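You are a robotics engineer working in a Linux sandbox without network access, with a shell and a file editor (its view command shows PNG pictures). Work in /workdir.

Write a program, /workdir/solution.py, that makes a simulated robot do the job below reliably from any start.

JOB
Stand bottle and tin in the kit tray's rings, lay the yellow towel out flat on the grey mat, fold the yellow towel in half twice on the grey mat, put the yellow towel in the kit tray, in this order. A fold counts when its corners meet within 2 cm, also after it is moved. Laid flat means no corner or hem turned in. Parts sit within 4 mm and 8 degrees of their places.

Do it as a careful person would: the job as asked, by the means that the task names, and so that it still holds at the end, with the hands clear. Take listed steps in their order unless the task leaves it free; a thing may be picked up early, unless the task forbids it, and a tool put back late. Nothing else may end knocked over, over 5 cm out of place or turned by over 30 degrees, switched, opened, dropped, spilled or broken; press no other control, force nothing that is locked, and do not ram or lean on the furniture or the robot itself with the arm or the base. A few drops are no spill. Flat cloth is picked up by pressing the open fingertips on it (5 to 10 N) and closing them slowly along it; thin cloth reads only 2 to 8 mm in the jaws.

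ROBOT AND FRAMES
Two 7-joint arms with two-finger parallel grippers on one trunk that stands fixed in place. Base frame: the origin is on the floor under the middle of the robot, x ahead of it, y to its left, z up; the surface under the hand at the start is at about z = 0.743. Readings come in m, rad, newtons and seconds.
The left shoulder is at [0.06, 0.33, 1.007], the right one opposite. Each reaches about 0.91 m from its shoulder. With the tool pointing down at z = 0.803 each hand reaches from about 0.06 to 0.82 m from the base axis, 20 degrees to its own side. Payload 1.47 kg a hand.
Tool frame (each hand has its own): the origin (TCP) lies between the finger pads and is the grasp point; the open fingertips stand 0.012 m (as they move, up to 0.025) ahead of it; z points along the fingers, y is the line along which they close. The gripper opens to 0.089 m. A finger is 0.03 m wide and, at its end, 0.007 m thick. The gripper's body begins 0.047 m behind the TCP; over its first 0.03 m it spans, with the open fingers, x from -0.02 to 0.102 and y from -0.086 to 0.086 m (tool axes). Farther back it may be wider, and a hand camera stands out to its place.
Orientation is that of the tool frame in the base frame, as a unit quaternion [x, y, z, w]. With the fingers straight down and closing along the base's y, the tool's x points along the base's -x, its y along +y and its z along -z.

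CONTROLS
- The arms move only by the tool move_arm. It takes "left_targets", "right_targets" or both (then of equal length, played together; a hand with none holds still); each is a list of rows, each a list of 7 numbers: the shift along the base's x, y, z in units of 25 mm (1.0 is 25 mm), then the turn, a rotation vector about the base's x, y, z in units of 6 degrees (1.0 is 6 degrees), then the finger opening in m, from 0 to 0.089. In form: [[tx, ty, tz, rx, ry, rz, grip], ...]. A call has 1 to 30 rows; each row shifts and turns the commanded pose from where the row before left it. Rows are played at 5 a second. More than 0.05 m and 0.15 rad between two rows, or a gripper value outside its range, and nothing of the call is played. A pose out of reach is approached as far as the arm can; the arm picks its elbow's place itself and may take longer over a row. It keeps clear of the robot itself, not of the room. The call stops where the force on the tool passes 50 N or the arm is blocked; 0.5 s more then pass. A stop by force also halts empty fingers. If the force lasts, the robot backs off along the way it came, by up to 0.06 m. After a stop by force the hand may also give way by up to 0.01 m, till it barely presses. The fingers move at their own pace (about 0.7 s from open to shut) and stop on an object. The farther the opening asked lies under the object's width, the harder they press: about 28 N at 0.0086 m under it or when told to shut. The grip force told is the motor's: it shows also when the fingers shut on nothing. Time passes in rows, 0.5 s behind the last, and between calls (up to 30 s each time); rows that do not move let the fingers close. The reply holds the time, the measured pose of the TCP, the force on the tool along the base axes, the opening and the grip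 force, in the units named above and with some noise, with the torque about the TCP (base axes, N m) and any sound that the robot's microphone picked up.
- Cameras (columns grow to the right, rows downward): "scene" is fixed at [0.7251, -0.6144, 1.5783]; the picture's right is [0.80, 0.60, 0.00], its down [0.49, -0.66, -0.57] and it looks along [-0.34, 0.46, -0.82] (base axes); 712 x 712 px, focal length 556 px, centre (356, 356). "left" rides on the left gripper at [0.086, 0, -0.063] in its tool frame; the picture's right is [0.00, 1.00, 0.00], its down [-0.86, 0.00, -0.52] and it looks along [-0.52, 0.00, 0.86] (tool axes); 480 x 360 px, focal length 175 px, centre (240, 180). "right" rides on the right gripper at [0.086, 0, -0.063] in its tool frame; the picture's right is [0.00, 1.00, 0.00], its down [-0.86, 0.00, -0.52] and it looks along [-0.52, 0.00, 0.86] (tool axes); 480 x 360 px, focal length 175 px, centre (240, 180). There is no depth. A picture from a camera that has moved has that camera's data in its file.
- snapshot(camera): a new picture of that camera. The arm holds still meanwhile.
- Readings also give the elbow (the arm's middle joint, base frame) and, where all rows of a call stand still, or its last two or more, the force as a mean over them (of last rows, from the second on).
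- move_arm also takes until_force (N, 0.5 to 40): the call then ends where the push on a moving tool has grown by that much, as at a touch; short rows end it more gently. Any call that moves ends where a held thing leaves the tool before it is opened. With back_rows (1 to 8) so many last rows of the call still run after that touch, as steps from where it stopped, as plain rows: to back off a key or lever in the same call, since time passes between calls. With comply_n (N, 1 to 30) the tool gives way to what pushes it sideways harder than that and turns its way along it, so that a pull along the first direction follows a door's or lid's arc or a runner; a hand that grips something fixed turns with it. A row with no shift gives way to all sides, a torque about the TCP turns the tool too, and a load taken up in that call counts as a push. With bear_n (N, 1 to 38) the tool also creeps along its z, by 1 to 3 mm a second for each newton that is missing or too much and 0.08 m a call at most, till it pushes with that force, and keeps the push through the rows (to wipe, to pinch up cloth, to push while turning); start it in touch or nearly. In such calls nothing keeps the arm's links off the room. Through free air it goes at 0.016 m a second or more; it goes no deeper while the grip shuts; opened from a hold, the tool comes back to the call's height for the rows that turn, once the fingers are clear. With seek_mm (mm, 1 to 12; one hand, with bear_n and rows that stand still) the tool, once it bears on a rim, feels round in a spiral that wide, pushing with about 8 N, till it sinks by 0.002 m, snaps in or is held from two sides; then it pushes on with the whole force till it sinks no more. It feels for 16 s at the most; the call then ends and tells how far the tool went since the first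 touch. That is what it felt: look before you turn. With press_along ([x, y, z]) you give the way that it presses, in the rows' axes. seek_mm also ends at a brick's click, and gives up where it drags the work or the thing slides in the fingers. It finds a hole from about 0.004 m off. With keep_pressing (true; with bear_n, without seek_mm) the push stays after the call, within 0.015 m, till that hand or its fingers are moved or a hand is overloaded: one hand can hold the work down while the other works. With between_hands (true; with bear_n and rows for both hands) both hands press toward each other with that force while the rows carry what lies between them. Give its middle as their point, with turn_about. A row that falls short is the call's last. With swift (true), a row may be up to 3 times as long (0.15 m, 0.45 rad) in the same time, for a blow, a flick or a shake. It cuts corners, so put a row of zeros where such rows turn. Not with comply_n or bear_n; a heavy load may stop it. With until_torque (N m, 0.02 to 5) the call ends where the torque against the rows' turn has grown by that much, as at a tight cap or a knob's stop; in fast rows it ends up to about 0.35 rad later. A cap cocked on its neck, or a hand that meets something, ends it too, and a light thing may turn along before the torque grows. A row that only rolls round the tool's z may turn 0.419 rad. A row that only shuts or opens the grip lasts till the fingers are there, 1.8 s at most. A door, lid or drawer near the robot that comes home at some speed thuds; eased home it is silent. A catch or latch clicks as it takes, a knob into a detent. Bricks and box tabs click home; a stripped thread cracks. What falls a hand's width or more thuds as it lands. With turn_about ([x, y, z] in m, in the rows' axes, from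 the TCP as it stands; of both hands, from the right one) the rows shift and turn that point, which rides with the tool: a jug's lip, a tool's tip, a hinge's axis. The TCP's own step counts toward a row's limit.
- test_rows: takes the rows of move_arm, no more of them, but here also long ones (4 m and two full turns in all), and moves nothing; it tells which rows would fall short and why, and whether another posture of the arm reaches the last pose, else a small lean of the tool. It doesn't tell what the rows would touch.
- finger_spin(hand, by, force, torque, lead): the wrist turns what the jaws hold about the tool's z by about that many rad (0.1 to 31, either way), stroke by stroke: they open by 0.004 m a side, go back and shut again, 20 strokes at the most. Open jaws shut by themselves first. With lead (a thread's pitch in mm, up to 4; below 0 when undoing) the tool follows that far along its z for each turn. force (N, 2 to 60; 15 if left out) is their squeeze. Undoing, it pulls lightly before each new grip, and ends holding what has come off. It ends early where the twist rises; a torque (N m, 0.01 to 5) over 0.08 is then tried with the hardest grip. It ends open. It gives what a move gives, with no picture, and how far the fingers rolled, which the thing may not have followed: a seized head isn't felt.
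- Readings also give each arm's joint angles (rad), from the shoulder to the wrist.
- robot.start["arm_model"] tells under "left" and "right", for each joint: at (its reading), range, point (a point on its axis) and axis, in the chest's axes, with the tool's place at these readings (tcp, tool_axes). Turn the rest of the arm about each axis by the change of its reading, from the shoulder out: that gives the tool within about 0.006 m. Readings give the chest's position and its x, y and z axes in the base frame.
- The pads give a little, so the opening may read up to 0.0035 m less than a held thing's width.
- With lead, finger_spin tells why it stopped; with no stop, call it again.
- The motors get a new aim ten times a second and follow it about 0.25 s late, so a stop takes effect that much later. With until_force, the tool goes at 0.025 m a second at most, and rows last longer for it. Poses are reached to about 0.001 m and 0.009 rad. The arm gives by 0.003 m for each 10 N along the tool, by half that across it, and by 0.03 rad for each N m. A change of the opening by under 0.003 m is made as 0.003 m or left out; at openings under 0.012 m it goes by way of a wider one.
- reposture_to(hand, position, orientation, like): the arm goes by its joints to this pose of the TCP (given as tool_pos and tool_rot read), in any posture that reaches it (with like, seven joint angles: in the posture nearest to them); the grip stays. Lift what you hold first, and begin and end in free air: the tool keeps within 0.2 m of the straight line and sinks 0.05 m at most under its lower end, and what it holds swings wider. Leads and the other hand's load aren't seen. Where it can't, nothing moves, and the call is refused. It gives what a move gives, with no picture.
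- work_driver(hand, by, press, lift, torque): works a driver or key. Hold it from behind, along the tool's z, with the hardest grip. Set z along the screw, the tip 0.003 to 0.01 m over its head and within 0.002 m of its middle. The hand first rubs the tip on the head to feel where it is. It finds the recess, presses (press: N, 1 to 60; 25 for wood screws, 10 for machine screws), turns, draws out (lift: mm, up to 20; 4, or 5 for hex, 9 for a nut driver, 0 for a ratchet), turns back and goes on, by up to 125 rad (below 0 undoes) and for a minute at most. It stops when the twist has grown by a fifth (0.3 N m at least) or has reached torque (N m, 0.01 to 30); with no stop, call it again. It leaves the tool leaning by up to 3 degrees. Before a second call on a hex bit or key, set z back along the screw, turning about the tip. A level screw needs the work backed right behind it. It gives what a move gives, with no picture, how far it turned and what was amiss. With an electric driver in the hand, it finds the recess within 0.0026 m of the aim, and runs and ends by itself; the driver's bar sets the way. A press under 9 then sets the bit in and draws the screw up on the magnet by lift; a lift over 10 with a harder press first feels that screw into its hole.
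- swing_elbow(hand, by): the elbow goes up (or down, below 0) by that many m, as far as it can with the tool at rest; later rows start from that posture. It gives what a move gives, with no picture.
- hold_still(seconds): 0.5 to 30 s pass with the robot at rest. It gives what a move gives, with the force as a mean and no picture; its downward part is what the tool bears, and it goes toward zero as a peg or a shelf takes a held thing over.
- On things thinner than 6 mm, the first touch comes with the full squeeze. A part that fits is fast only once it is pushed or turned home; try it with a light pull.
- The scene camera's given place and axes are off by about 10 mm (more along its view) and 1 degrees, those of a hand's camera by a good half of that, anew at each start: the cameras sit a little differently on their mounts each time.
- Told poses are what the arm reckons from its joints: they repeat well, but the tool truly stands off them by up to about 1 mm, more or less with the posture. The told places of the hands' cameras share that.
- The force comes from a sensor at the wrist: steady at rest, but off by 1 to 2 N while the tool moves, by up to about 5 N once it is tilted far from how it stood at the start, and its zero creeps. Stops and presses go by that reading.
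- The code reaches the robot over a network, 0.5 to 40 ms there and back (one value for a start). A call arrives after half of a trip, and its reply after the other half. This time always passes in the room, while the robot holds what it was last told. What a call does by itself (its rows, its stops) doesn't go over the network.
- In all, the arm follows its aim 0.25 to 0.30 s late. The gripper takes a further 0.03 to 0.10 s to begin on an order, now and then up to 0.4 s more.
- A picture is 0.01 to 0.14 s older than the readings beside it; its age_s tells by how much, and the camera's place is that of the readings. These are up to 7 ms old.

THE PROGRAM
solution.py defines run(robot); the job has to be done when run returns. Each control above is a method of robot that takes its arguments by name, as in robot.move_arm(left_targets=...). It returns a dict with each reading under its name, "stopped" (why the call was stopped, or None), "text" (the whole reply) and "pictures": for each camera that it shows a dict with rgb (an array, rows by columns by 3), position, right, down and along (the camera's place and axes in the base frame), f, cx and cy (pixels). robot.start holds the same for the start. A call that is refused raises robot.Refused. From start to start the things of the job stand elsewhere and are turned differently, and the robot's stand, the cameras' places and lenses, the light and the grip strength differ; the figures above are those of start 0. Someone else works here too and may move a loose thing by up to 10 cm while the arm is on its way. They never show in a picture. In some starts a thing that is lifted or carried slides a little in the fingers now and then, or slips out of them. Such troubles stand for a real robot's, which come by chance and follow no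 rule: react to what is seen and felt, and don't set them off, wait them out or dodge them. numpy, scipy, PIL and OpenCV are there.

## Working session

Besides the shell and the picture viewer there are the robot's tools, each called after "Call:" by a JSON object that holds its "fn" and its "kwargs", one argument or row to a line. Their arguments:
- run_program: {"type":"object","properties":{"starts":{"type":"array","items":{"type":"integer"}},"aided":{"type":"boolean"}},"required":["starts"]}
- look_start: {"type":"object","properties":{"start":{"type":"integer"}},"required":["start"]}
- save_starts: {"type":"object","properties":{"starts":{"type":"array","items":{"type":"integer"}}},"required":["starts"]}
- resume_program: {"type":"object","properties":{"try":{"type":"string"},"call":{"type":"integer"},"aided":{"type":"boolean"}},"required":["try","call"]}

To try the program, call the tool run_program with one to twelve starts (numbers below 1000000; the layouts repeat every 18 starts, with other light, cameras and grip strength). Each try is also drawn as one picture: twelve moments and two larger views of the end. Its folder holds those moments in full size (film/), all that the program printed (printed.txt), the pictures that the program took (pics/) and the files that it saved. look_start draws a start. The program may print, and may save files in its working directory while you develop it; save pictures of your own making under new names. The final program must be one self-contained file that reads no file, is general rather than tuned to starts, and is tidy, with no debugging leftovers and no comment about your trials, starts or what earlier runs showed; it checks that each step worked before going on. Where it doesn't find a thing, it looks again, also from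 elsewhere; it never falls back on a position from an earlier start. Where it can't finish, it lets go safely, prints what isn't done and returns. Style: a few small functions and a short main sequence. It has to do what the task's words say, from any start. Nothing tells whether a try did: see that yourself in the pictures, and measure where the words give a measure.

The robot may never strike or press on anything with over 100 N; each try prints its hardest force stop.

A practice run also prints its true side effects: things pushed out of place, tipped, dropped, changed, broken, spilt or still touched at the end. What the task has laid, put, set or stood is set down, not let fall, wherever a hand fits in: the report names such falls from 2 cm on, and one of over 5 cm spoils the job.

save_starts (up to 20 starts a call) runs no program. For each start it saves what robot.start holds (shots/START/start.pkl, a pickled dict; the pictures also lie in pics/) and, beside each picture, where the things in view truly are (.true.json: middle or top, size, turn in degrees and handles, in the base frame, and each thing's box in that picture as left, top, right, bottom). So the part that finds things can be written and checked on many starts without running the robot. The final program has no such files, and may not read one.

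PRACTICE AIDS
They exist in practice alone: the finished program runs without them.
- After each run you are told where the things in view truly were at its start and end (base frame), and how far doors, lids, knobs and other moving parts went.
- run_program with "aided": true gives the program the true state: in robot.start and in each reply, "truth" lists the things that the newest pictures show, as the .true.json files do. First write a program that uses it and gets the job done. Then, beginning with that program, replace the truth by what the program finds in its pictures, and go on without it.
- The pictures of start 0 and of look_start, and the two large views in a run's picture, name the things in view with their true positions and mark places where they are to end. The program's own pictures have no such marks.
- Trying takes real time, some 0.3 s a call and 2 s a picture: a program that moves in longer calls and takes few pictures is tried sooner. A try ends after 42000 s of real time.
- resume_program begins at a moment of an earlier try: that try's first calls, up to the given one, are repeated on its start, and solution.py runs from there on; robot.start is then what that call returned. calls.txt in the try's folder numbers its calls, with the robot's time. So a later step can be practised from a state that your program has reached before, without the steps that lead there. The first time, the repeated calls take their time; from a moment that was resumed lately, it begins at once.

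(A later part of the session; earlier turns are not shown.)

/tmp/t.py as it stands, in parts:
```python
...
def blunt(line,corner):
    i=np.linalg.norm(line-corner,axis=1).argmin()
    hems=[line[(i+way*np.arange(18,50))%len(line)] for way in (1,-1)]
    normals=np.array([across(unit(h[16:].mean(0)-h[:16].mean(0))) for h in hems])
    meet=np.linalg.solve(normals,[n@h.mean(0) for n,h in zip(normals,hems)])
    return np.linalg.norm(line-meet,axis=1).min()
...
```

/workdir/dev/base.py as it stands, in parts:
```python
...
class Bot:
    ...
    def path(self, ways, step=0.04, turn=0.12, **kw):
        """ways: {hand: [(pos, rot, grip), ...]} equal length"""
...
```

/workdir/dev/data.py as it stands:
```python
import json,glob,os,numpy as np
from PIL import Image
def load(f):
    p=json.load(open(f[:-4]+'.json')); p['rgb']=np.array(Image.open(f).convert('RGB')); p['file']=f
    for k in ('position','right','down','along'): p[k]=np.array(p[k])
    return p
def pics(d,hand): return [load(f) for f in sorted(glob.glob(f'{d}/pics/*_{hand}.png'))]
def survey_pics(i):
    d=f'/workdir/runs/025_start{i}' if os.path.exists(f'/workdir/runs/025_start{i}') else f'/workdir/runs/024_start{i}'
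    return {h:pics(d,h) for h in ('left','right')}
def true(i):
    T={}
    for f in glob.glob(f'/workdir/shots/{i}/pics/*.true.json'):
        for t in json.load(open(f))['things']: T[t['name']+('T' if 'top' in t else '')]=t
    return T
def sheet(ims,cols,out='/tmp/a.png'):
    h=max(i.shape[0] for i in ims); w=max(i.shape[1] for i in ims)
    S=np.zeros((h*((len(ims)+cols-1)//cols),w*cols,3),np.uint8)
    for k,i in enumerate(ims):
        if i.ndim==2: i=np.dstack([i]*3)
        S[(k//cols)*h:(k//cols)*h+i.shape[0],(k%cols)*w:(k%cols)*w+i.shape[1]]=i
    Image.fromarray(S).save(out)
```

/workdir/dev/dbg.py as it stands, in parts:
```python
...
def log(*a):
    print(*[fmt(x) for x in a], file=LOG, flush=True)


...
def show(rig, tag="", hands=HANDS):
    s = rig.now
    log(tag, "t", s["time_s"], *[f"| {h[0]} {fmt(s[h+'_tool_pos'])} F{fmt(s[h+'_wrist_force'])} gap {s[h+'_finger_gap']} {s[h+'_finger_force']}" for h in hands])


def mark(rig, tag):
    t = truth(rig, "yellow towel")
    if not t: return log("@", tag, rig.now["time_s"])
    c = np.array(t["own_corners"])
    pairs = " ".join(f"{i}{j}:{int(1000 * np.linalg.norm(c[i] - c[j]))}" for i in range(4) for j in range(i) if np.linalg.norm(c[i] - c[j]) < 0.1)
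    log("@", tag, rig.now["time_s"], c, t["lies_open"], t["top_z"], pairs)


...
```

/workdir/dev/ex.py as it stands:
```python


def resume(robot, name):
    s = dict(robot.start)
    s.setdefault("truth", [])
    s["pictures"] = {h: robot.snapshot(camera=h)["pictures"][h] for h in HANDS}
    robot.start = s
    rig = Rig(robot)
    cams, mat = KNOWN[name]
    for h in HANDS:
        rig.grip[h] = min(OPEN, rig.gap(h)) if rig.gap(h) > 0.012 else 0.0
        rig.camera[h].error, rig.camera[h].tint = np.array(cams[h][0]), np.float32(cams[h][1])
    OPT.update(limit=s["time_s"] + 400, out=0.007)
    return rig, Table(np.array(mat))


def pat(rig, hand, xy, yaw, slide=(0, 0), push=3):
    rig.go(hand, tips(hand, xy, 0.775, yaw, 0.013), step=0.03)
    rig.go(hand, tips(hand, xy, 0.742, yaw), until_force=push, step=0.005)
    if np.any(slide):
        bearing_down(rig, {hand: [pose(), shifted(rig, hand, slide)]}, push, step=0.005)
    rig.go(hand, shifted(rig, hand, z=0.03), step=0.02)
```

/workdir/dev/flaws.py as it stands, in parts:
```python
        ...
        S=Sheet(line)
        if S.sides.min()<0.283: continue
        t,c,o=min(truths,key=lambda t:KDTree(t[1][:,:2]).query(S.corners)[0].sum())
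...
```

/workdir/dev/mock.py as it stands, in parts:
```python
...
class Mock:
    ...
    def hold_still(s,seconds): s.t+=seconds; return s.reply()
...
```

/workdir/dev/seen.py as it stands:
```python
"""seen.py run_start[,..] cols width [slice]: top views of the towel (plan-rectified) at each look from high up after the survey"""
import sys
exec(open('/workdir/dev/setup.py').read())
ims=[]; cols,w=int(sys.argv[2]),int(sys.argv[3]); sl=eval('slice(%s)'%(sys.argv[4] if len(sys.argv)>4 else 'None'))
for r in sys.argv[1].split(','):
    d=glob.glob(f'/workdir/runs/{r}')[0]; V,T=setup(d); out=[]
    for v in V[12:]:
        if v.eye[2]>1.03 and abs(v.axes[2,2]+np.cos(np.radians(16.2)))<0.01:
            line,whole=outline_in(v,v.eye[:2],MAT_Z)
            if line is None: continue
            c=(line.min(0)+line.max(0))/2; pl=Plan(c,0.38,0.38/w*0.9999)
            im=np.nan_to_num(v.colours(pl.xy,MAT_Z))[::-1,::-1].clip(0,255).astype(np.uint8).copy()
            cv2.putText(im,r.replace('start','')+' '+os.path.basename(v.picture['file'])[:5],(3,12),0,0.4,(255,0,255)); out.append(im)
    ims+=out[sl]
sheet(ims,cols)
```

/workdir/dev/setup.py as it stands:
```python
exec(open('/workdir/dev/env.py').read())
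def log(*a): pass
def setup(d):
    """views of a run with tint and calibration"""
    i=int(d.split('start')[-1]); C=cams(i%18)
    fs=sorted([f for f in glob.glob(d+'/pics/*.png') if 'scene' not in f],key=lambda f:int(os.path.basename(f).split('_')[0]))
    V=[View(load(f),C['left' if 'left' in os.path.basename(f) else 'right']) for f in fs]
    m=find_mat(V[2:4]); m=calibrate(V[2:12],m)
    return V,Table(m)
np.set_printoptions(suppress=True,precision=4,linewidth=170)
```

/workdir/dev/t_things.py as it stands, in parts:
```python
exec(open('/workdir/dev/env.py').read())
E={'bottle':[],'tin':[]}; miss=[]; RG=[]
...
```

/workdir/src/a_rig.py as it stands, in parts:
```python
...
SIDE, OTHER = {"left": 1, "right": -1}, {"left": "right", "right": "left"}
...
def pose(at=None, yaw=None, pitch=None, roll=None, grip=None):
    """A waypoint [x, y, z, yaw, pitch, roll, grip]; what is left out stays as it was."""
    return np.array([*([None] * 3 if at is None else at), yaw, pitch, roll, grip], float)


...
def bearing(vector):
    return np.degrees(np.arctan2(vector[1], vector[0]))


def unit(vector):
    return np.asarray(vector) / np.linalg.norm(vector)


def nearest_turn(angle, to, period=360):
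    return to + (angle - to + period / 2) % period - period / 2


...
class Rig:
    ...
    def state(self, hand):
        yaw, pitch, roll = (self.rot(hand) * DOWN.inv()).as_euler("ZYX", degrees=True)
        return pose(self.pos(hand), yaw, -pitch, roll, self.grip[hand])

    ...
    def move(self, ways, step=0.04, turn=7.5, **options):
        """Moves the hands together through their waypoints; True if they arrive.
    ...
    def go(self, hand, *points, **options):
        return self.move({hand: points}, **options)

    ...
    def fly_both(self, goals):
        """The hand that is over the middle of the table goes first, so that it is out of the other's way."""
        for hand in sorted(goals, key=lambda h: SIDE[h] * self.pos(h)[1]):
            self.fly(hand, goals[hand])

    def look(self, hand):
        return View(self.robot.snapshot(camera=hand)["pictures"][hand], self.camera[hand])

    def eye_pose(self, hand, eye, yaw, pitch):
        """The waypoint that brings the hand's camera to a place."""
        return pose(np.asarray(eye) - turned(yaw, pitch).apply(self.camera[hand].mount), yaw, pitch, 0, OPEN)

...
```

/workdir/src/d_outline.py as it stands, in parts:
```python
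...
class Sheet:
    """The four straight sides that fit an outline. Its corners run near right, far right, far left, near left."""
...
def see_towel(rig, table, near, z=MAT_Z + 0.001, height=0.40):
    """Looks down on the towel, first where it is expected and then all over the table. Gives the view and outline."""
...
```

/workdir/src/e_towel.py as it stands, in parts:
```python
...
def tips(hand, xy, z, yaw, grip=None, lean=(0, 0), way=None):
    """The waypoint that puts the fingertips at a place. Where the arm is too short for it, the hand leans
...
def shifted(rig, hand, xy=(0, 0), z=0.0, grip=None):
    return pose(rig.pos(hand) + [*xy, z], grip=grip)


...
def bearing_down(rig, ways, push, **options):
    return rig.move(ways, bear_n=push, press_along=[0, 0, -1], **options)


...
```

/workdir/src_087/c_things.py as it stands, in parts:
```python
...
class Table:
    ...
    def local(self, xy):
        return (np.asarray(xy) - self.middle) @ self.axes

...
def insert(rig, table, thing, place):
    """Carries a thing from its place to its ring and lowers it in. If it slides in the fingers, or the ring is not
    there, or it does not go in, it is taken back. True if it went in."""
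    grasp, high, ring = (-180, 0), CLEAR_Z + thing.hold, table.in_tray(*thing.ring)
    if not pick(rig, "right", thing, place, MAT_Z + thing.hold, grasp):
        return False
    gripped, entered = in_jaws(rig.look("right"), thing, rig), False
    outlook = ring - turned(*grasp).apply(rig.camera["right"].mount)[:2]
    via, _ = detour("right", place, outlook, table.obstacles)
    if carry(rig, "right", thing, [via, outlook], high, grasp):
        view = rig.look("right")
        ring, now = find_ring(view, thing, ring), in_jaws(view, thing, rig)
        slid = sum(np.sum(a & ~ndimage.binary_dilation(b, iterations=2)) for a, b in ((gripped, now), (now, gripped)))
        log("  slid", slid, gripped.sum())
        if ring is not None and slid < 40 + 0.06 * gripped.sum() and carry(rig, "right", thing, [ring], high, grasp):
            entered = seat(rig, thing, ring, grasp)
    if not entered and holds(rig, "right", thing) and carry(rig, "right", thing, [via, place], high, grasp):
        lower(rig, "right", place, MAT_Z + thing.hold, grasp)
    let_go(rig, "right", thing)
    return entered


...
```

```bash
cd /workdir; cat dev/env.py; ls runs/089_start50/pics | grep right.png | tr '\n' ' '; cat > dev/ring.py <<'EOF'
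import sys
exec(open('/workdir/dev/setup.py').read())
ims=[]
for f in sys.argv[1:]:
    im=cv2.imread(f)[...,::-1]; ims.append(cv2.resize(im,None,fx=1.3,fy=1.3,interpolation=cv2.INTER_CUBIC))
sheet(ims,2)
EOF
python3 dev/ring.py runs/089_start50/pics/{140,168}_right.png 2>&1 | tail -1
```

```text
import sys,glob,pickle,os; sys.path.insert(0,'/workdir/dev')
from data import *
exec("".join(open(f).read() for f in sorted(glob.glob('/workdir/src/[a-y]_*.py'))))
def cams(i):
    s=pickle.load(open(f'/workdir/shots/{i}/start.pkl','rb'))
    return {h:Camera({**s['pictures'][h],'position':np.array(s['pictures'][h]['position'])},np.array(s[h+'_tool_pos']),Rotation.from_quat(s[h+'_tool_rot'])) for h in HANDS}
def views(i,cal=True):
    C=cams(i); S=survey_pics(i); V={h:[View(p,C[h]) for p in S[h]] for h in HANDS}
    m=find_mat([V[h][1] for h in HANDS])
    if cal: m=calibrate([v for h in HANDS for v in V[h][1:5]],m)
    return V,m
000_right.png 007_right.png 027_right.png 030_right.png 032_right.png 035_right.png 068_right.png 072_right.png 076_right.png 104_right.png 107_right.png 119_right.png 123_right.png 126_right.png 142_right.png 145_right.png 152_right.png 155_right.png 163_right.png 167_right.png 170_right.png 177_right.png 180_right.png 188_right.png 192_right.png 195_right.png 202_right.png 205_right.png 213_right.png 217_right.png 220_right.png 227_right.png 230_right.png 238_right.png 242_right.png 245_right.png 252_right.png 255_right.png 263_right.png 267_right.png 270_right.png 277_right.png 280_right.png 288_right.png 292_right.png 295_right.png 302_right.png 305_right.png 313_right.png 317_right.png 320_right.png 327_right.png 330_right.png 338_right.png 342_right.png 345_right.png 352_right.png 355_right.png 363_right.png 367_right.png 370_right.png 377_right.png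 380_right.png 388_right.png 392_right.png 395_right.png 402_right.png 405_right.png TypeError: 'NoneType' object is not subscriptable
```

```bash
cd /workdir; python3 dev/ring.py runs/089_start50/pics/{155,180}_right.png 2>&1 | tail -1
```

```text
(no output)
```

View /tmp/a.png

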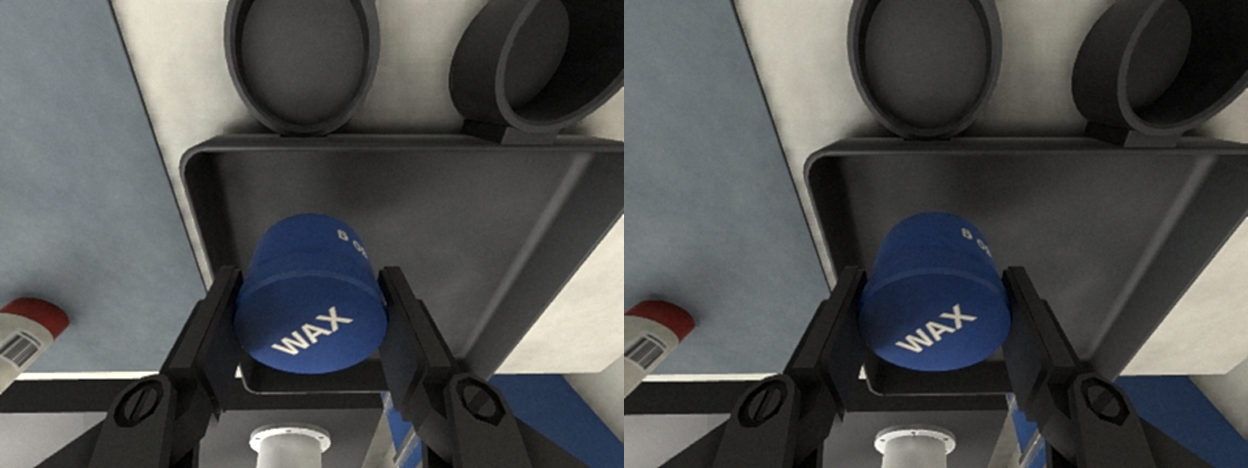

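```bash
cd /workdir; sed -i 's/outlook = ring - turned(\*grasp).apply(rig.camera\["right"\].mount)\[:2\]/outlook = ring + [0.018, 0] - turned(*grasp).apply(rig.camera["right"].mount)[:2]/' src/c_things.py; grep -n "outlook =" src/c_things.py; python3 dev/seen.py 089_start43 6 260 1,None
```

```text
238:    outlook = ring + [0.018, 0] - turned(*grasp).apply(rig.camera["right"].mount)[:2]
```

View /tmp/a.png

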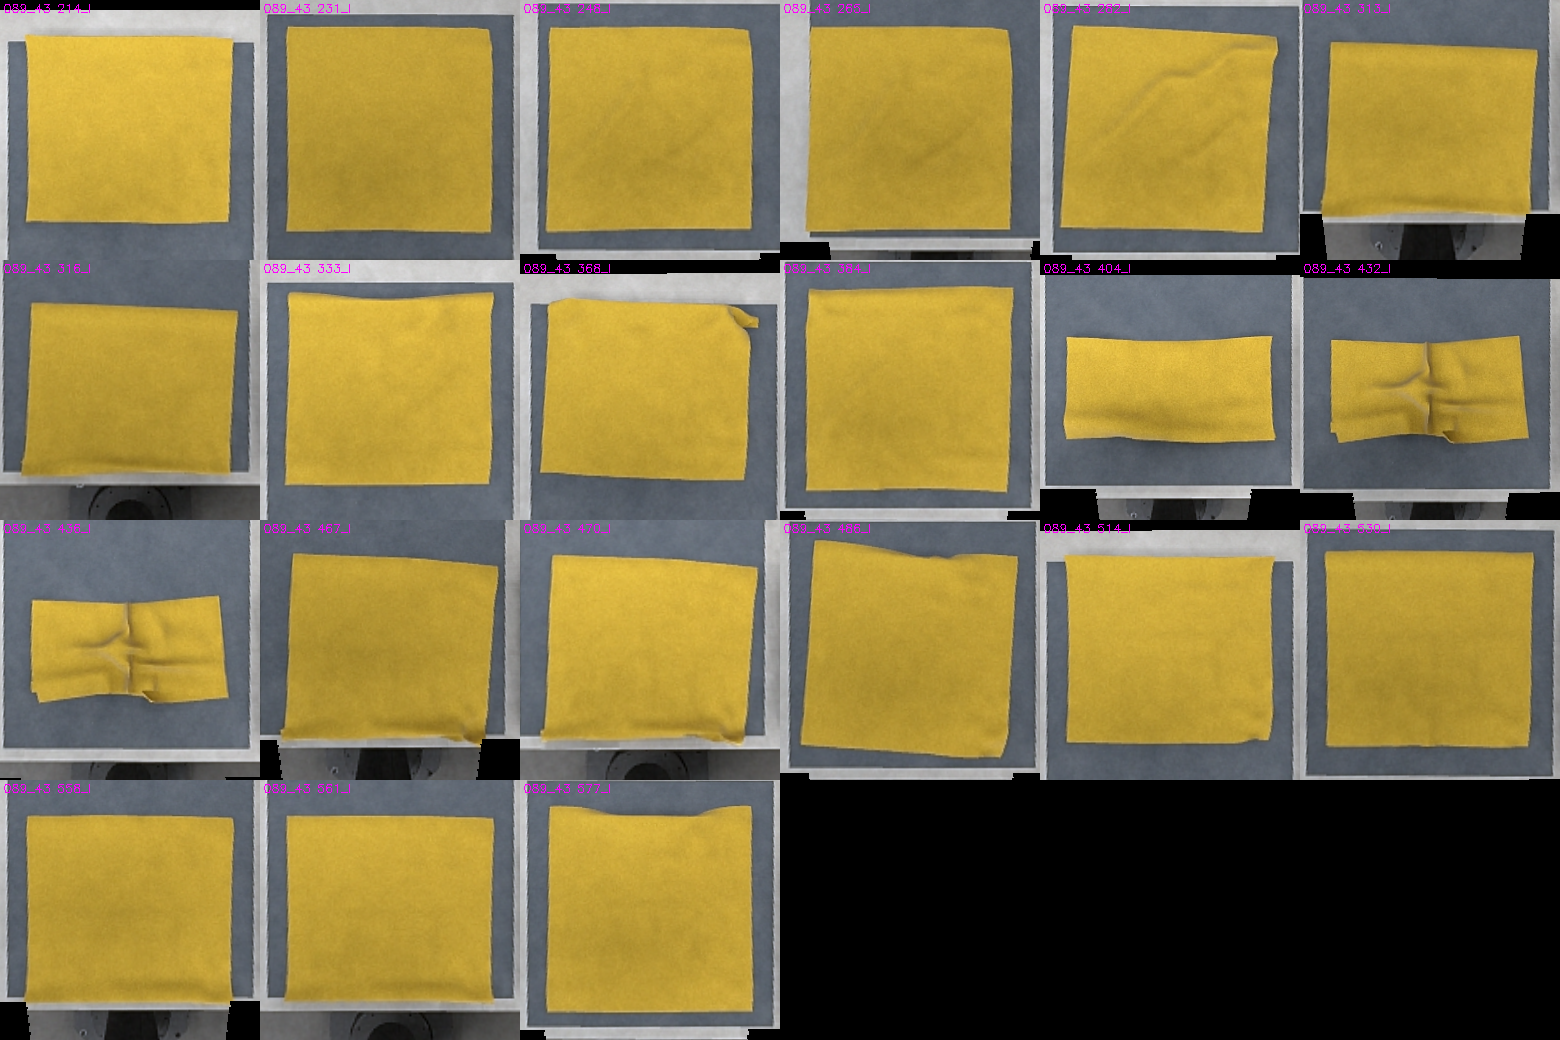

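```bash
cd /workdir; sed -i 's/if S.sides.min()<0.283/if S.sides.min()<0.279/' dev/flaws.py; python3 dev/flaws.py 089 36,37,39,40,42,43,44,45,48,49,53 0.0072 | sed 's/\. / /g; s/\.\]/]/g'
```

```text
36 229 274.3 1 flaw 6.0 corner gaps [3 6 6 1] true off [5 3 5 0] sides [295 300 301 295] true [294 291 294 295]
36 385 540.1 .95 flaw 13.6 corner gaps [2 1 6 3] true off [4 2 5 4] sides [294 283 293 299] true [289 295 286 286]
36 433 620.3 1 flaw 6.6 corner gaps [4 0 3 7] true off [2 2 3 6] sides [301 298 297 298] true [295 295 294 295]
36 576 857.5 .96 flaw 13.9 corner gaps [ 4  1  5 14] true off [ 3  8  5 28] sides [293 287 294 297] true [263 291 286 294]
37 334 427.7 .97 flaw 12.7 corner gaps [ 2 13 10  1] true off [ 0 14  9  3] sides [293 294 290 294] true [268 292 291 291]
37 351 452.6 .99 flaw 16.1 corner gaps [ 3 16 10  2] true off [ 4 16  9  3] sides [299 293 294 299] true [271 292 293 289]
37 368 477.1 .97 flaw 13.5 corner gaps [ 4 14 11  2] true off [ 2 14  9  2] sides [295 295 291 297] true [270 292 290 291]
37 385 502.7 .98 flaw 6.6 corner gaps [3 5 7 3] true off [ 2  6 10  4] sides [299 294 297 294] true [282 296 294 295]
39 234 276.9 .99 flaw 7.4 corner gaps [4 4 7 1] true off [4 8 6 2] sides [295 287 301 301] true [297 293 289 291]
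39 375 515.4 1 flaw 6.7 corner gaps [2 3 7 4] true off [2 1 6 2] sides [299 298 299 301] true [294 296 296 299]
40 265 336.3 .98 flaw 5.2 corner gaps [4 1 1 3] true off [2 2 4 4] sides [302 299 294 282] true [288 297 299 291]
40 312 420.6 1 flaw 6.2 corner gaps [2 2 5 2] true off [1 3 5 1] sides [298 284 300 293] true [290 296 285 294]
40 361 507.2 1 flaw 4.4 corner gaps [4 3 3 4] true off [1 1 2 2] sides [300 299 295 298] true [296 297 298 292]
40 559 507.2 1 flaw 8.6 corner gaps [9 3 1 8] true off [4 3 4 7] sides [297 298 294 293] true [296 297 298 292]
40 575 877.3 .98 flaw 7.1 corner gaps [7 2 0 4] true off [5 1 2 4] sides [293 293 296 292] true [296 295 285 290]
42 272 332.8 .99 flaw 6.5 corner gaps [4 7 5 1] true off [5 5 3 3] sides [297 295 299 295] true [293 295 293 291]
43 231 292.1 1 flaw 8.6 corner gaps [3 9 3 2] true off [4 8 2 2] sides [298 298 300 298] true [297 296 293 292]
43 248 317.4 1 flaw 10.0 corner gaps [ 5 10  3  1] true off [5 9 1 3] sides [300 295 295 295] true [297 297 288 287]
43 265 341.2 .98 flaw 10.3 corner gaps [ 4 10  1  1] true off [3 9 1 1] sides [297 295 294 298] true [297 296 288 285]
43 282 364.8 .97 flaw 7.0 corner gaps [3 3 5 3] true off [2 3 3 2] sides [296 287 295 296] true [294 293 284 294]
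43 384 544.9 1 flaw 5.1 corner gaps [3 5 5 3] true off [4 3 5 0] sides [296 299 301 290] true [293 292 297 296]
43 486 715.0 .99 flaw 11.6 corner gaps [10  1  4  2] true off [10 11  2  2] sides [299 286 298 300] true [297 292 293 296]
43 530 292.1 1 flaw 5.9 corner gaps [6 4 2 2] true off [ 3 12 14  2] sides [296 286 301 284] true [297 296 293 292]
43 577 876.6 1 flaw 16.1 corner gaps [6 0 1 5] true off [ 4 16  8  3] sides [301 286 295 292] true [298 298 298 292]
44 229 272.8 .96 flaw 34.4 corner gaps [ 3  2 34  5] true off [ 2  4 46  4] sides [295 294 292 294] true [295 262 264 294]
44 278 349.6 1 flaw 7.8 corner gaps [3 6 2 8] true off [ 3  5  1 13] sides [297 295 300 291] true [296 281 285 295]
44 295 372.2 .98 flaw 14.0 corner gaps [ 3  7  7 14] true off [ 2  5  5 19] sides [299 301 301 290] true [297 271 285 296]
44 312 395.1 1 flaw 14.4 corner gaps [ 3  7  6 14] true off [ 3  4  6 19] sides [299 298 299 291] true [296 270 284 294]
44 329 418.4 .99 flaw 11.6 corner gaps [ 1  6  4 12] true off [ 3  5  2 18] sides [292 297 302 300] true [297 284 281 297]
44 346 442.9 1 flaw 13.5 corner gaps [ 3  4  6 13] true off [ 3  3  3 20] sides [300 297 298 296] true [295 277 286 294]
44 395 768.0 .97 flaw 13.3 corner gaps [ 6  1 13  2] true off [18  3  2 27] sides [299 282 296 286] true [290 256 293 294]
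44 547 768.0 .97 flaw 14.0 corner gaps [ 7  2  2 14] true off [12  9 12 26] sides [291 288 297 286] true [290 256 293 294]
44 592 349.6 1 flaw 11.1 corner gaps [ 4  0  2 11] true off [ 3 11  7 10] sides [291 288 302 282] true [296 281 285 295]
45 301 386.5 1 flaw 5.0 corner gaps [5 4 3 3] true off [2 2 4 4] sides [298 300 298 296] true [293 295 294 297]
48 292 407.4 1 flaw 6.3 corner gaps [4 5 4 4] true off [6 3 4 3] sides [295 293 300 299] true [297 289 288 295]
49 321 410.7 1 flaw 3.6 corner gaps [1 3 3 0] true off [1 4 3 3] sides [294 297 301 297] true [298 294 297 296]
53 230 270.4 1 flaw 5.4 corner gaps [4 5 3 2] true off [5 3 0 1] sides [297 299 297 299] true [298 294 294 294]
53 335 429.7 1 flaw 6.8 corner gaps [7 1 3 4] true off [5 3 3 4] sides [302 299 294 298] true [298 297 297 292]
```

View /tmp/a.png

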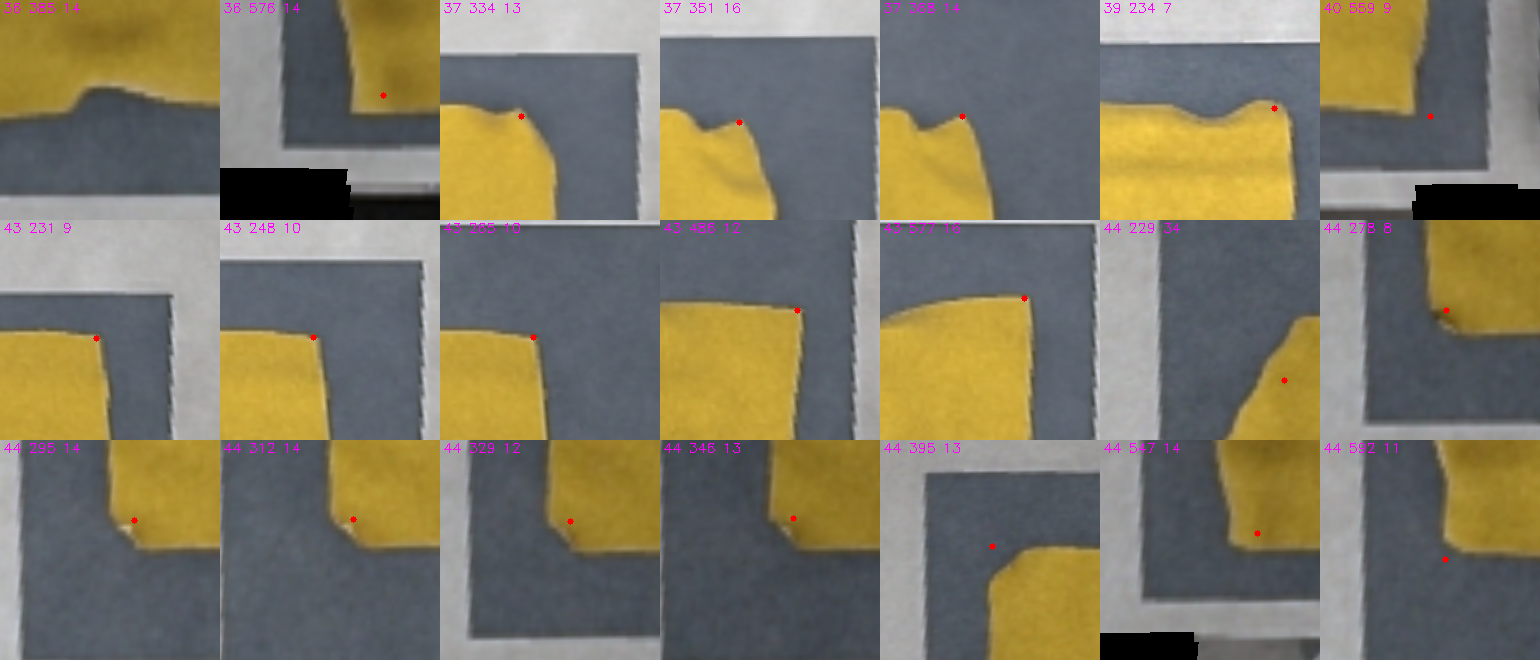

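```bash
cd /workdir; python3 dev/seen.py 089_start39,089_start49,089_start40 7 220 1,11
```

```text
(no output)
```

View /tmp/a.png

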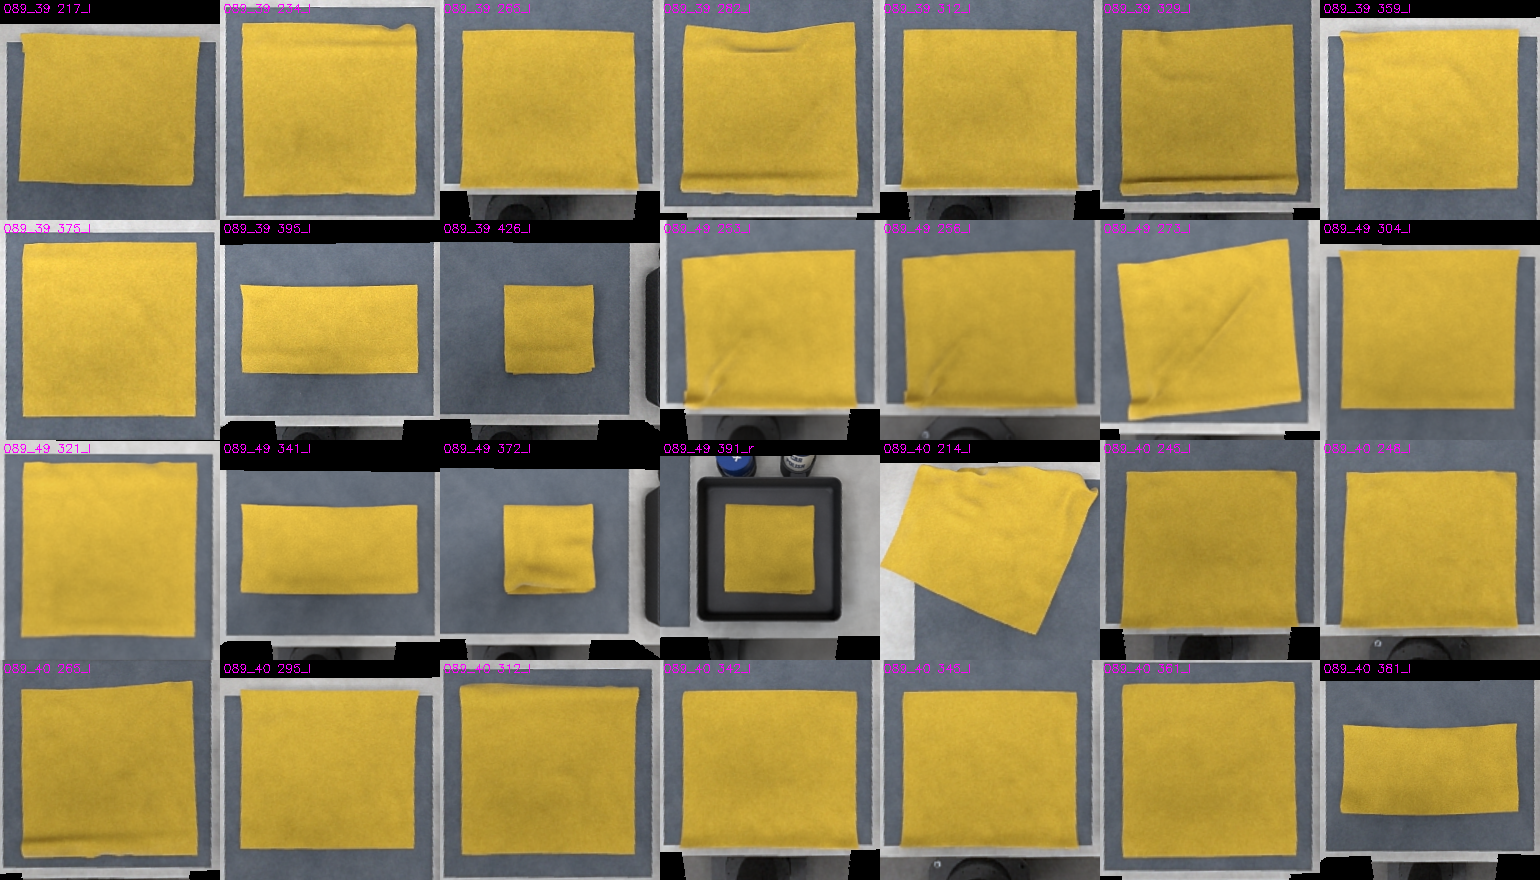

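```bash
cd /workdir; grep "^@ seen" runs/089_start44/log.txt | head -9 | cut -c1-150; grep "^@ seen" runs/073_start31/log.txt | cut -c1-150;  grep "^@ seen" runs/073_start24/log.txt | head -7| cut -c1-150; cat dev/known.py dev/mx.sh dev/rl.sh; sed -n 272,300p runs/089_start44/calls.txt | cut -c1-110; grep -n "stop 362" runs/089_start44/log.txt
```

```text
@ seen 198.3 [[.356 .321 .744] [.374 .238 .741] [.232 .171 .74] [.422 .088 .746]] .3 .797 10:84
@ seen 249.1 [[.527 -.183 .744] [.524 .078 .749] [.254 .099 .747] [.284 -.182 .744]] .84 .775 
@ seen 272.8 [[.59 -.184 .744] [.534 .072 .744] [.271 .09 .744] [.296 -.203 .744]] .96 .757 
@ seen 324.6 [[.604 .107 .744] [.373 .093 .756] [.363 -.193 .744] [.605 -.189 .744]] .92 .757 
@ seen 349.6 [[.602 .106 .744] [.321 .093 .754] [.309 -.192 .744] [.604 -.19 .744]] 1. .754 
@ seen 372.2 [[.607 .091 .744] [.336 .077 .752] [.328 -.208 .744] [.624 -.206 .744]] .98 .76 
@ seen 395.1 [[.616 .08 .745] [.346 .067 .752] [.341 -.217 .744] [.635 -.215 .741]] 1. .762 
@ seen 418.4 [[.607 .085 .744] [.323 .083 .752] [.303 -.197 .744] [.6 -.212 .744]] .99 .752 
@ seen 442.9 [[.615 .07 .744] [.338 .068 .752] [.322 -.217 .744] [.616 -.225 .744]] 1. .756 
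@ seen 276.1 [[.504 .349 .789] [.527 .265 .741] [.372 .21 .732] [.567 .102 .742]] .33 .801 10:99
@ seen 345.6 [[.677 -.23 .744] [.66 .028 .747] [.428 .053 .744] [.429 -.24 .744]] .82 .775 
@ seen 372.9 [[.741 -.23 .744] [.694 .024 .746] [.445 .059 .744] [.443 -.234 .744]] .93 .755 
@ seen 436.1 [[.779 -.26 .741] [.713 -.011 .744] [.622 .107 .741] [.529 -.173 .744]] .77 .773 
@ seen 499.4 [[.418 -.246 .744] [.66 -.243 .773] [.679 .035 .744] [.423 .043 .744]] .86 .773 
@ seen 525.5 [[.468 -.277 .75] [.734 -.225 .761] [.701 .05 .744] [.411 .011 .744]] .99 .761 
@ seen 578.5 [[.501 -.222 .744] [.753 -.222 .746] [.791 .039 .741] [.517 .074 .744]] .87 .774 
@ seen 604.1 [[.449 -.242 .744] [.73 -.225 .758] [.745 .054 .744] [.449 .053 .744]] .99 .76 
@ seen 664.4 [[.428 -.245 .744] [.66 -.235 .758] [.678 .052 .744] [.431 .053 .744]] .92 .758 
@ seen 689.0 [[.456 -.254 .744] [.717 -.23 .754] [.698 .056 .744] [.431 .032 .744]] .95 .763 
@ seen 747.5 [[.515 -.238 .744] [.777 -.231 .749] [.777 .047 .744] [.513 .06 .744]] .89 .771 
@ seen 773.3 [[.459 -.242 .744] [.742 -.233 .754] [.757 .051 .744] [.459 .053 .744]] 1. .754 
@ seen 830.1 [[.434 -.244 .744] [.662 -.232 .755] [.678 .049 .744] [.427 .054 .744]] .92 .759 
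@ seen 855.4 [[.442 -.255 .744] [.718 -.231 .752] [.694 .053 .744] [.427 .028 .744]] .95 .76 
@ seen 226.8 [[.465 .263 .752] [.515 .179 .741] [.451 .023 .778] [.638 .136 .741]] .32 .801 10:98
@ seen 296.8 [[.57 .056 .741] [.504 -.231 .745] [.781 -.286 .741] [.744 -.009 .744]] .88 .762 
@ seen 321.5 [[.466 .011 .744] [.457 -.285 .745] [.751 -.289 .744] [.743 -.008 .744]] .98 .756 
@ seen 373.0 [[.433 .005 .744] [.43 -.294 .744] [.676 -.294 .744] [.678 -.004 .744]] .91 .759 
@ seen 396.3 [[.435 -.012 .744] [.437 -.298 .744] [.72 -.292 .744] [.688 -.002 .744]] .91 .758 
@ seen 449.2 [[.513 .005 .744] [.518 -.295 .744] [.747 -.294 .744] [.775 -.004 .746]] .87 .771 
@ seen 475.0 [[.454 .002 .744] [.453 -.291 .744] [.743 -.293 .744] [.75 -.002 .744]] 1. .754 
"""known.py runs... : writes dev/kn.py with calibration of runs"""
exec(open('/workdir/dev/setup.py').read())
KNOWN={}
try: exec(open('/workdir/dev/kn.py').read())
except Exception: pass
KNOWN={k:v for k,v in KNOWN.items() if k>'073'}
for run in sys.argv[1:]:
    V,T=setup(f'/workdir/runs/{run}')
    C={h:next(v.camera for v in V if h in os.path.basename(v.picture['file'])) for h in HANDS}
    KNOWN[run]=({h:(C[h].error.round(5).tolist(),C[h].tint.round(4).tolist()) for h in HANDS},[*T.middle.round(5).tolist(),round(float(T.turn),3)])
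    print(run,KNOWN[run][1])
open('/workdir/dev/kn.py','w').write('KNOWN = '+repr(KNOWN)+'\n')
#!/bin/bash
cd /workdir; (cat src/[a-y]_*.py dev/dbg.py dev/ex.py dev/kn.py; echo; cat dev/$1.py) > solution.py; python3 -m py_compile solution.py; date
#!/bin/bash
for d in /workdir/runs/*; do b=$(basename $d); if [[ ${b:0:3} > $1 ]]; then echo "== $b"; sed -E 's/\[\[.*\]\]//; s/^@ [a-z]+ [0-9.]+//; s/ t [0-9.]+ \| r//' $d/log.txt | paste -sd' ' | sed -E 's/ (nip|lift|up|again|down|pat) /\n  \1 /g'; fi; done
272 379.1 s reposture_to
273 380.3 s move_arm
274 381.4 s move_arm
275 382.8 s move_arm
276 384.1 s move_arm
277 385.3 s move_arm
278 386.6 s move_arm
279 387.7 s move_arm
280 391.7 s reposture_to
281 393.0 s move_arm
282 394.3 s reposture_to
283 395.1 s move_arm
284 395.1 s snapshot
285 395.3 s snapshot
286 397.4 s reposture_to
287 398.2 s move_arm
288 401.3 s reposture_to
289 402.6 s move_arm
290 403.7 s move_arm
291 405.4 s move_arm
292 406.7 s move_arm
293 408.3 s move_arm
294 409.4 s move_arm
295 410.5 s move_arm
296 413.7 s reposture_to
297 415.0 s move_arm
298 417.1 s reposture_to
299 418.4 s move_arm
300 418.4 s snapshot
56:   !! stop 362.6 stopped in row 4 (left hand): the force on the tool passed its limit at 50 N (the readings are from after the stop); the commanded pose is now the mea
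```

```bash
cd /workdir; python3 dev/known.py 089_start44 089_start40 089_start39; grep -n " 3[47][0-9]\.[0-9] s" runs/089_start44/calls.txt | cut -d: -f2 | tr '\n' ';'; cat > dev/r3.py <<'EOF'
def close_look(rig, hand, corner):
    rig.go(hand, rig.eye_pose(hand, [*corner, 0.89], rig.state(hand)[3], -31)); rig.look(hand)

def brush(rig, sheet, k, pin, hover, beyond):
    hand = "left" if k > 1 else "right"
    out = unit(sheet.corners[k] - sheet.middle)
    yaw = nearest_turn(bearing(out) + 90, 180 + 90 * SIDE[hand], 180)
    start, end = sheet.corners[k] - 0.045 * out, sheet.corners[k] + beyond * out
    goals = {hand: tips(hand, start, 0.80, yaw, 0)}
    other = OTHER[hand]
    if pin:
        spot = sheet.middle - 0.06 * out
        goals[other] = tips(other, spot, 0.80, nearest_turn(yaw, 180 + 90 * SIDE[other], 180), 0.013)
    rig.fly_both(goals)
    for h in goals:
        rig.go(h, shifted(rig, h, z=-0.04), step=0.02)
        rig.go(h, shifted(rig, h, z=-0.02), until_force=2, step=0.004); show(rig, "touch", [h])
    rig.go(hand, shifted(rig, hand, z=hover)); show(rig, "hover", [hand])
    rig.go(hand, shifted(rig, hand, end - start), until_force=8, step=0.005); show(rig, "swept", [hand])
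    bearing_down(rig, {hand: [pose()] * 5}, 8); show(rig, "pressed", [hand])
    rig.move({h: [shifted(rig, h, z=0.09)] for h in goals}, step=0.03)

def run(robot):
    rig, table = resume(robot, "089_start44")
    for pin, hover, beyond in ((0, 0.003, -0.006), (1, 0.003, -0.006)):
        sheet = Sheet(see_towel(rig, table, table.middle)[1]); mark(rig, "seen")
        log("blunt", sheet.blunt, sheet.sides, sheet.flaw, table.local(sheet.middle))
        if sheet.blunt.max() < 0.0075: return
        k = sheet.blunt.argmax()
        close_look(rig, "left", sheet.corners[k])
        brush(rig, sheet, k, pin, hover, beyond); mark(rig, "after")
        close_look(rig, "left", sheet.corners[k])
EOF
dev/mx.sh r3
```

```text
089_start44 [0.445, -0.04553, 0.046]
089_start40 [0.54526, -0.04486, -0.002]
089_start39 [0.59552, -0.14515, -0.074]
246 340.2 s move_arm;247 341.3 s move_arm;248 344.7 s reposture_to;249 346.7 s move_arm;250 348.9 s reposture_to;251 349.6 s move_arm;252 349.6 s snapshot;253 349.8 s snapshot;266 370.9 s reposture_to;267 372.2 s move_arm;268 372.2 s snapshot;269 372.4 s snapshot;270 373.8 s reposture_to;271 375.1 s move_arm;272 379.1 s reposture_to;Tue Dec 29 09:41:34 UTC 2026
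```

Call:
{"fn": "resume_program", "kwargs": {
  "try": "089_start44",
  "call": 267,
  "aided": true
}}

```text
start 44: the program ran to its end; ended at 393 s after 23 calls; force stops 1, the hardest at 50 N; side effects: none; picture: runs/090_start44/film.png
truly, at the start (base frame, m): polish bottle middle [0.78, 0.053, 0.801], turned -105.0 degrees; wax tin middle [0.73, 0.181, 0.76], turned 85.0 degrees; yellow towel middle [0.362, 0.205, 0.757], its own corners [[0.356, 0.321, 0.744], [0.374, 0.238, 0.741], [0.232, 0.171, 0.74], [0.422, 0.088, 0.746]], 30% lying open; grey mat top [0.445, -0.045, 0.743], turned -90.0 degrees; kit tray top [0.398, -0.363, 0.744], turned -90.0 degrees; kit tray middle [0.431, -0.363, 0.757], turned -90.0 degrees
truly, at the end (base frame, m): polish bottle middle [0.541, -0.402, 0.805], turned -103.0 degrees; wax tin middle [0.541, -0.304, 0.764], turned 85.0 degrees; yellow towel middle [0.473, -0.059, 0.745], its own corners [[0.607, 0.091, 0.744], [0.329, 0.084, 0.754], [0.328, -0.208, 0.744], [0.624, -0.206, 0.744]], 98% lying open; grey mat top [0.445, -0.045, 0.743], turned -90.0 degrees; kit tray top [0.395, -0.36, 0.744], turned -89.0 degrees; kit tray middle [0.428, -0.36, 0.757], turned -89.0 degrees
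```

```bash
cd /workdir; cat runs/090_start44/log.txt | cut -c1-220; cat > dev/cl.py <<'EOF'
"""cl.py run...: crops of the close looks"""
import sys
exec(open('/workdir/dev/env.py').read())
ims=[]
for r in sys.argv[1:]:
    for f in sorted(glob.glob(f'/workdir/runs/{r}*/pics/*_left.png')+glob.glob(f'/workdir/runs/{r}*/pics/*_right.png')):
        p=load(f)
        if 0.87<p['position'][2]<0.91:
            im=cv2.resize(p['rgb'][110:250,170:310],(280,280),interpolation=cv2.INTER_CUBIC); cv2.putText(im,f.split('/')[3][:3]+' '+os.path.basename(f)[:3],(3,12),0,0.45,(255,0,255)); ims.append(im)
sheet(ims,5)
EOF
python3 dev/cl.py 090
```

```text
@ seen 373.7 [[.607 .091 .744] [.336 .077 .752] [.328 -.208 .744] [.624 -.206 .744]] .98 .76 
blunt [.0032 .0054 .0077 .014] [.2992 .3 .3007 .2915] .014 [.0264 -.0142]
touch t 382.8 | l [.3526 .0573 .7692] F[.2 -.3 .5] gap 0.0 22.5
hover t 383.5 | l [.3526 .0575 .7716] F[.7 -1. -.5] gap 0.0 22.3
swept t 385.6 | l [.325 .0848 .7718] F[.6 -.8 -.4] gap 0.0 22.9
pressed t 387.1 | l [.3249 .0845 .7686] F[-2.7 1.5 14.3] gap 0.0 22.3
@ after 388.3 [[.607 .091 .744] [.329 .084 .754] [.328 -.208 .744] [.624 -.206 .744]] .98 .76 
@ seen 392.9 [[.607 .091 .744] [.329 .084 .754] [.328 -.208 .744] [.624 -.206 .744]] .98 .76 
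blunt [.0032 .0062 .0066 .0073] [.2984 .3004 .3011 .2903] .0073 [.0266 -.0143]
```

View /tmp/a.png

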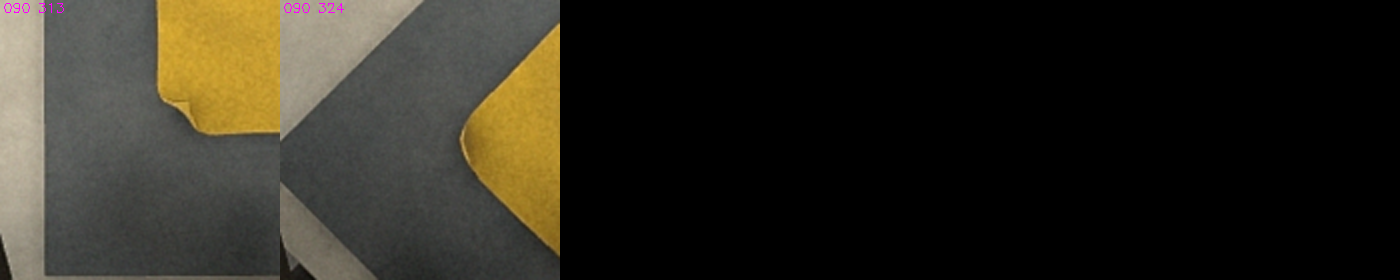

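```bash
cd /workdir; python3 - <<'EOF'
p='dev/r3.py'; s=open(p).read()
s=s.replace('def brush(rig, sheet, k, pin, hover, beyond):','def brush(rig, sheet, k, pin, hover, beyond, push=8, wait=0):')
s=s.replace('''[pose()] * 5}, 8); show(rig, "pressed", [hand])''','''[pose()] * 5}, push, keep_pressing=True); show(rig, "pressed", [hand]); mark(rig, "pressed")
    if wait: rig.robot.hold_still(seconds=wait)''')
s=s[:s.index('def run')]+'''def run(robot):
    rig, table = resume(robot, "089_start44")
    sheet = Sheet(see_towel(rig, table, table.middle)[1]); mark(rig, "seen")
    k = sheet.blunt.argmax()
    for args in ((0, 0.003, -0.006, 8, 12), (0, 0.003, -0.010, 25, 0), (0, 0.003, -0.013, 25, 3)):
        brush(rig, sheet, k, *args); mark(rig, "after")
        close_look(rig, "left", sheet.corners[k])
'''
open(p,'w').write(s)
EOF
dev/mx.sh r3
```

```text
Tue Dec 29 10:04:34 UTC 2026
```

Call:
{"fn": "resume_program", "kwargs": {
  "try": "089_start44",
  "call": 267,
  "aided": true
}}

```text
start 44: the program ran to its end; ended at 427 s after 44 calls; force stops 1, the hardest at 50 N; side effects: none; picture: runs/091_start44/film.png
truly, at the start (base frame, m): polish bottle middle [0.78, 0.053, 0.801], turned -105.0 degrees; wax tin middle [0.73, 0.181, 0.76], turned 85.0 degrees; yellow towel middle [0.362, 0.205, 0.757], its own corners [[0.356, 0.321, 0.744], [0.374, 0.238, 0.741], [0.232, 0.171, 0.74], [0.422, 0.088, 0.746]], 30% lying open; grey mat top [0.445, -0.045, 0.743], turned -90.0 degrees; kit tray top [0.398, -0.363, 0.744], turned -90.0 degrees; kit tray middle [0.431, -0.363, 0.757], turned -90.0 degrees
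truly, at the end (base frame, m): polish bottle middle [0.541, -0.402, 0.805], turned -103.0 degrees; wax tin middle [0.541, -0.304, 0.764], turned 85.0 degrees; yellow towel middle [0.473, -0.059, 0.745], its own corners [[0.607, 0.091, 0.744], [0.329, 0.084, 0.754], [0.328, -0.208, 0.744], [0.624, -0.206, 0.744]], 98% lying open; grey mat top [0.445, -0.045, 0.743], turned -90.0 degrees; kit tray top [0.395, -0.36, 0.744], turned -89.0 degrees; kit tray middle [0.428, -0.36, 0.757], turned -89.0 degrees
```

```bash
cd /workdir; cat runs/091_start44/log.txt | cut -c1-220; python3 dev/cl.py 091
```

```text
@ seen 373.7 [[.607 .091 .744] [.336 .077 .752] [.328 -.208 .744] [.624 -.206 .744]] .98 .76 
touch t 379.5 | l [.3541 .0569 .7694] F[.6 -.2 1.3] gap 0.0 22.4
hover t 380.2 | l [.3541 .0571 .7715] F[.9 -.4 -.1] gap 0.0 22.4
swept t 382.3 | l [.3258 .0841 .7721] F[.2 -.6 -.1] gap 0.0 23.1
pressed t 383.9 | l [.3258 .0838 .7688] F[-2.1 .7 13.7] gap 0.0 21.9
@ pressed 383.9 [[.607 .091 .744] [.325 .086 .743] [.328 -.208 .744] [.624 -.206 .744]] .98 .76 
@ after 397.5 [[.607 .091 .744] [.329 .084 .754] [.328 -.208 .744] [.624 -.206 .744]] .98 .76 
touch t 405.1 | l [.3532 .057 .7693] F[.2 -.6 .2] gap 0.0 22.7
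hover t 405.8 | l [.3529 .0573 .772] F[.6 -.4 -.8] gap 0.0 22.8
swept t 407.7 | l [.3281 .0816 .772] F[.7 -.9 .2] gap 0.0 22.8
   !! stop 408.8 stopped in row 3 (left hand): the force on the tool passed its limit at 50 N (the readings are from after the stop); the commanded pose is now the mea
pressed t 408.8 | l [.3283 .0808 .7701] F[.7 -.1 .7] gap 0.0 22.6
@ pressed 408.8 [[.607 .091 .744] [.324 .087 .744] [.328 -.208 .744] [.624 -.206 .744]] .98 .76 
@ after 410.0 [[.607 .091 .744] [.329 .084 .754] [.328 -.208 .744] [.624 -.206 .744]] .98 .76 
touch t 417.0 | l [.3529 .0576 .7695] F[.8 -.2 1.2] gap 0.0 22.1
hover t 417.7 | l [.3528 .058 .7717] F[.4 -.7 -.2] gap 0.0 22.6
swept t 419.6 | l [.3309 .0798 .7721] F[.2 -.2 .] gap 0.0 22.5
pressed t 421.2 | l [.3309 .0796 .769] F[-4.3 3.8 18.6] gap 0.0 22.5
@ pressed 421.2 [[.607 .091 .744] [.325 .087 .743] [.328 -.208 .744] [.624 -.206 .744]] .98 .76 
@ after 425.8 [[.607 .091 .744] [.329 .084 .754] [.328 -.208 .744] [.624 -.206 .744]] .98 .76 
```

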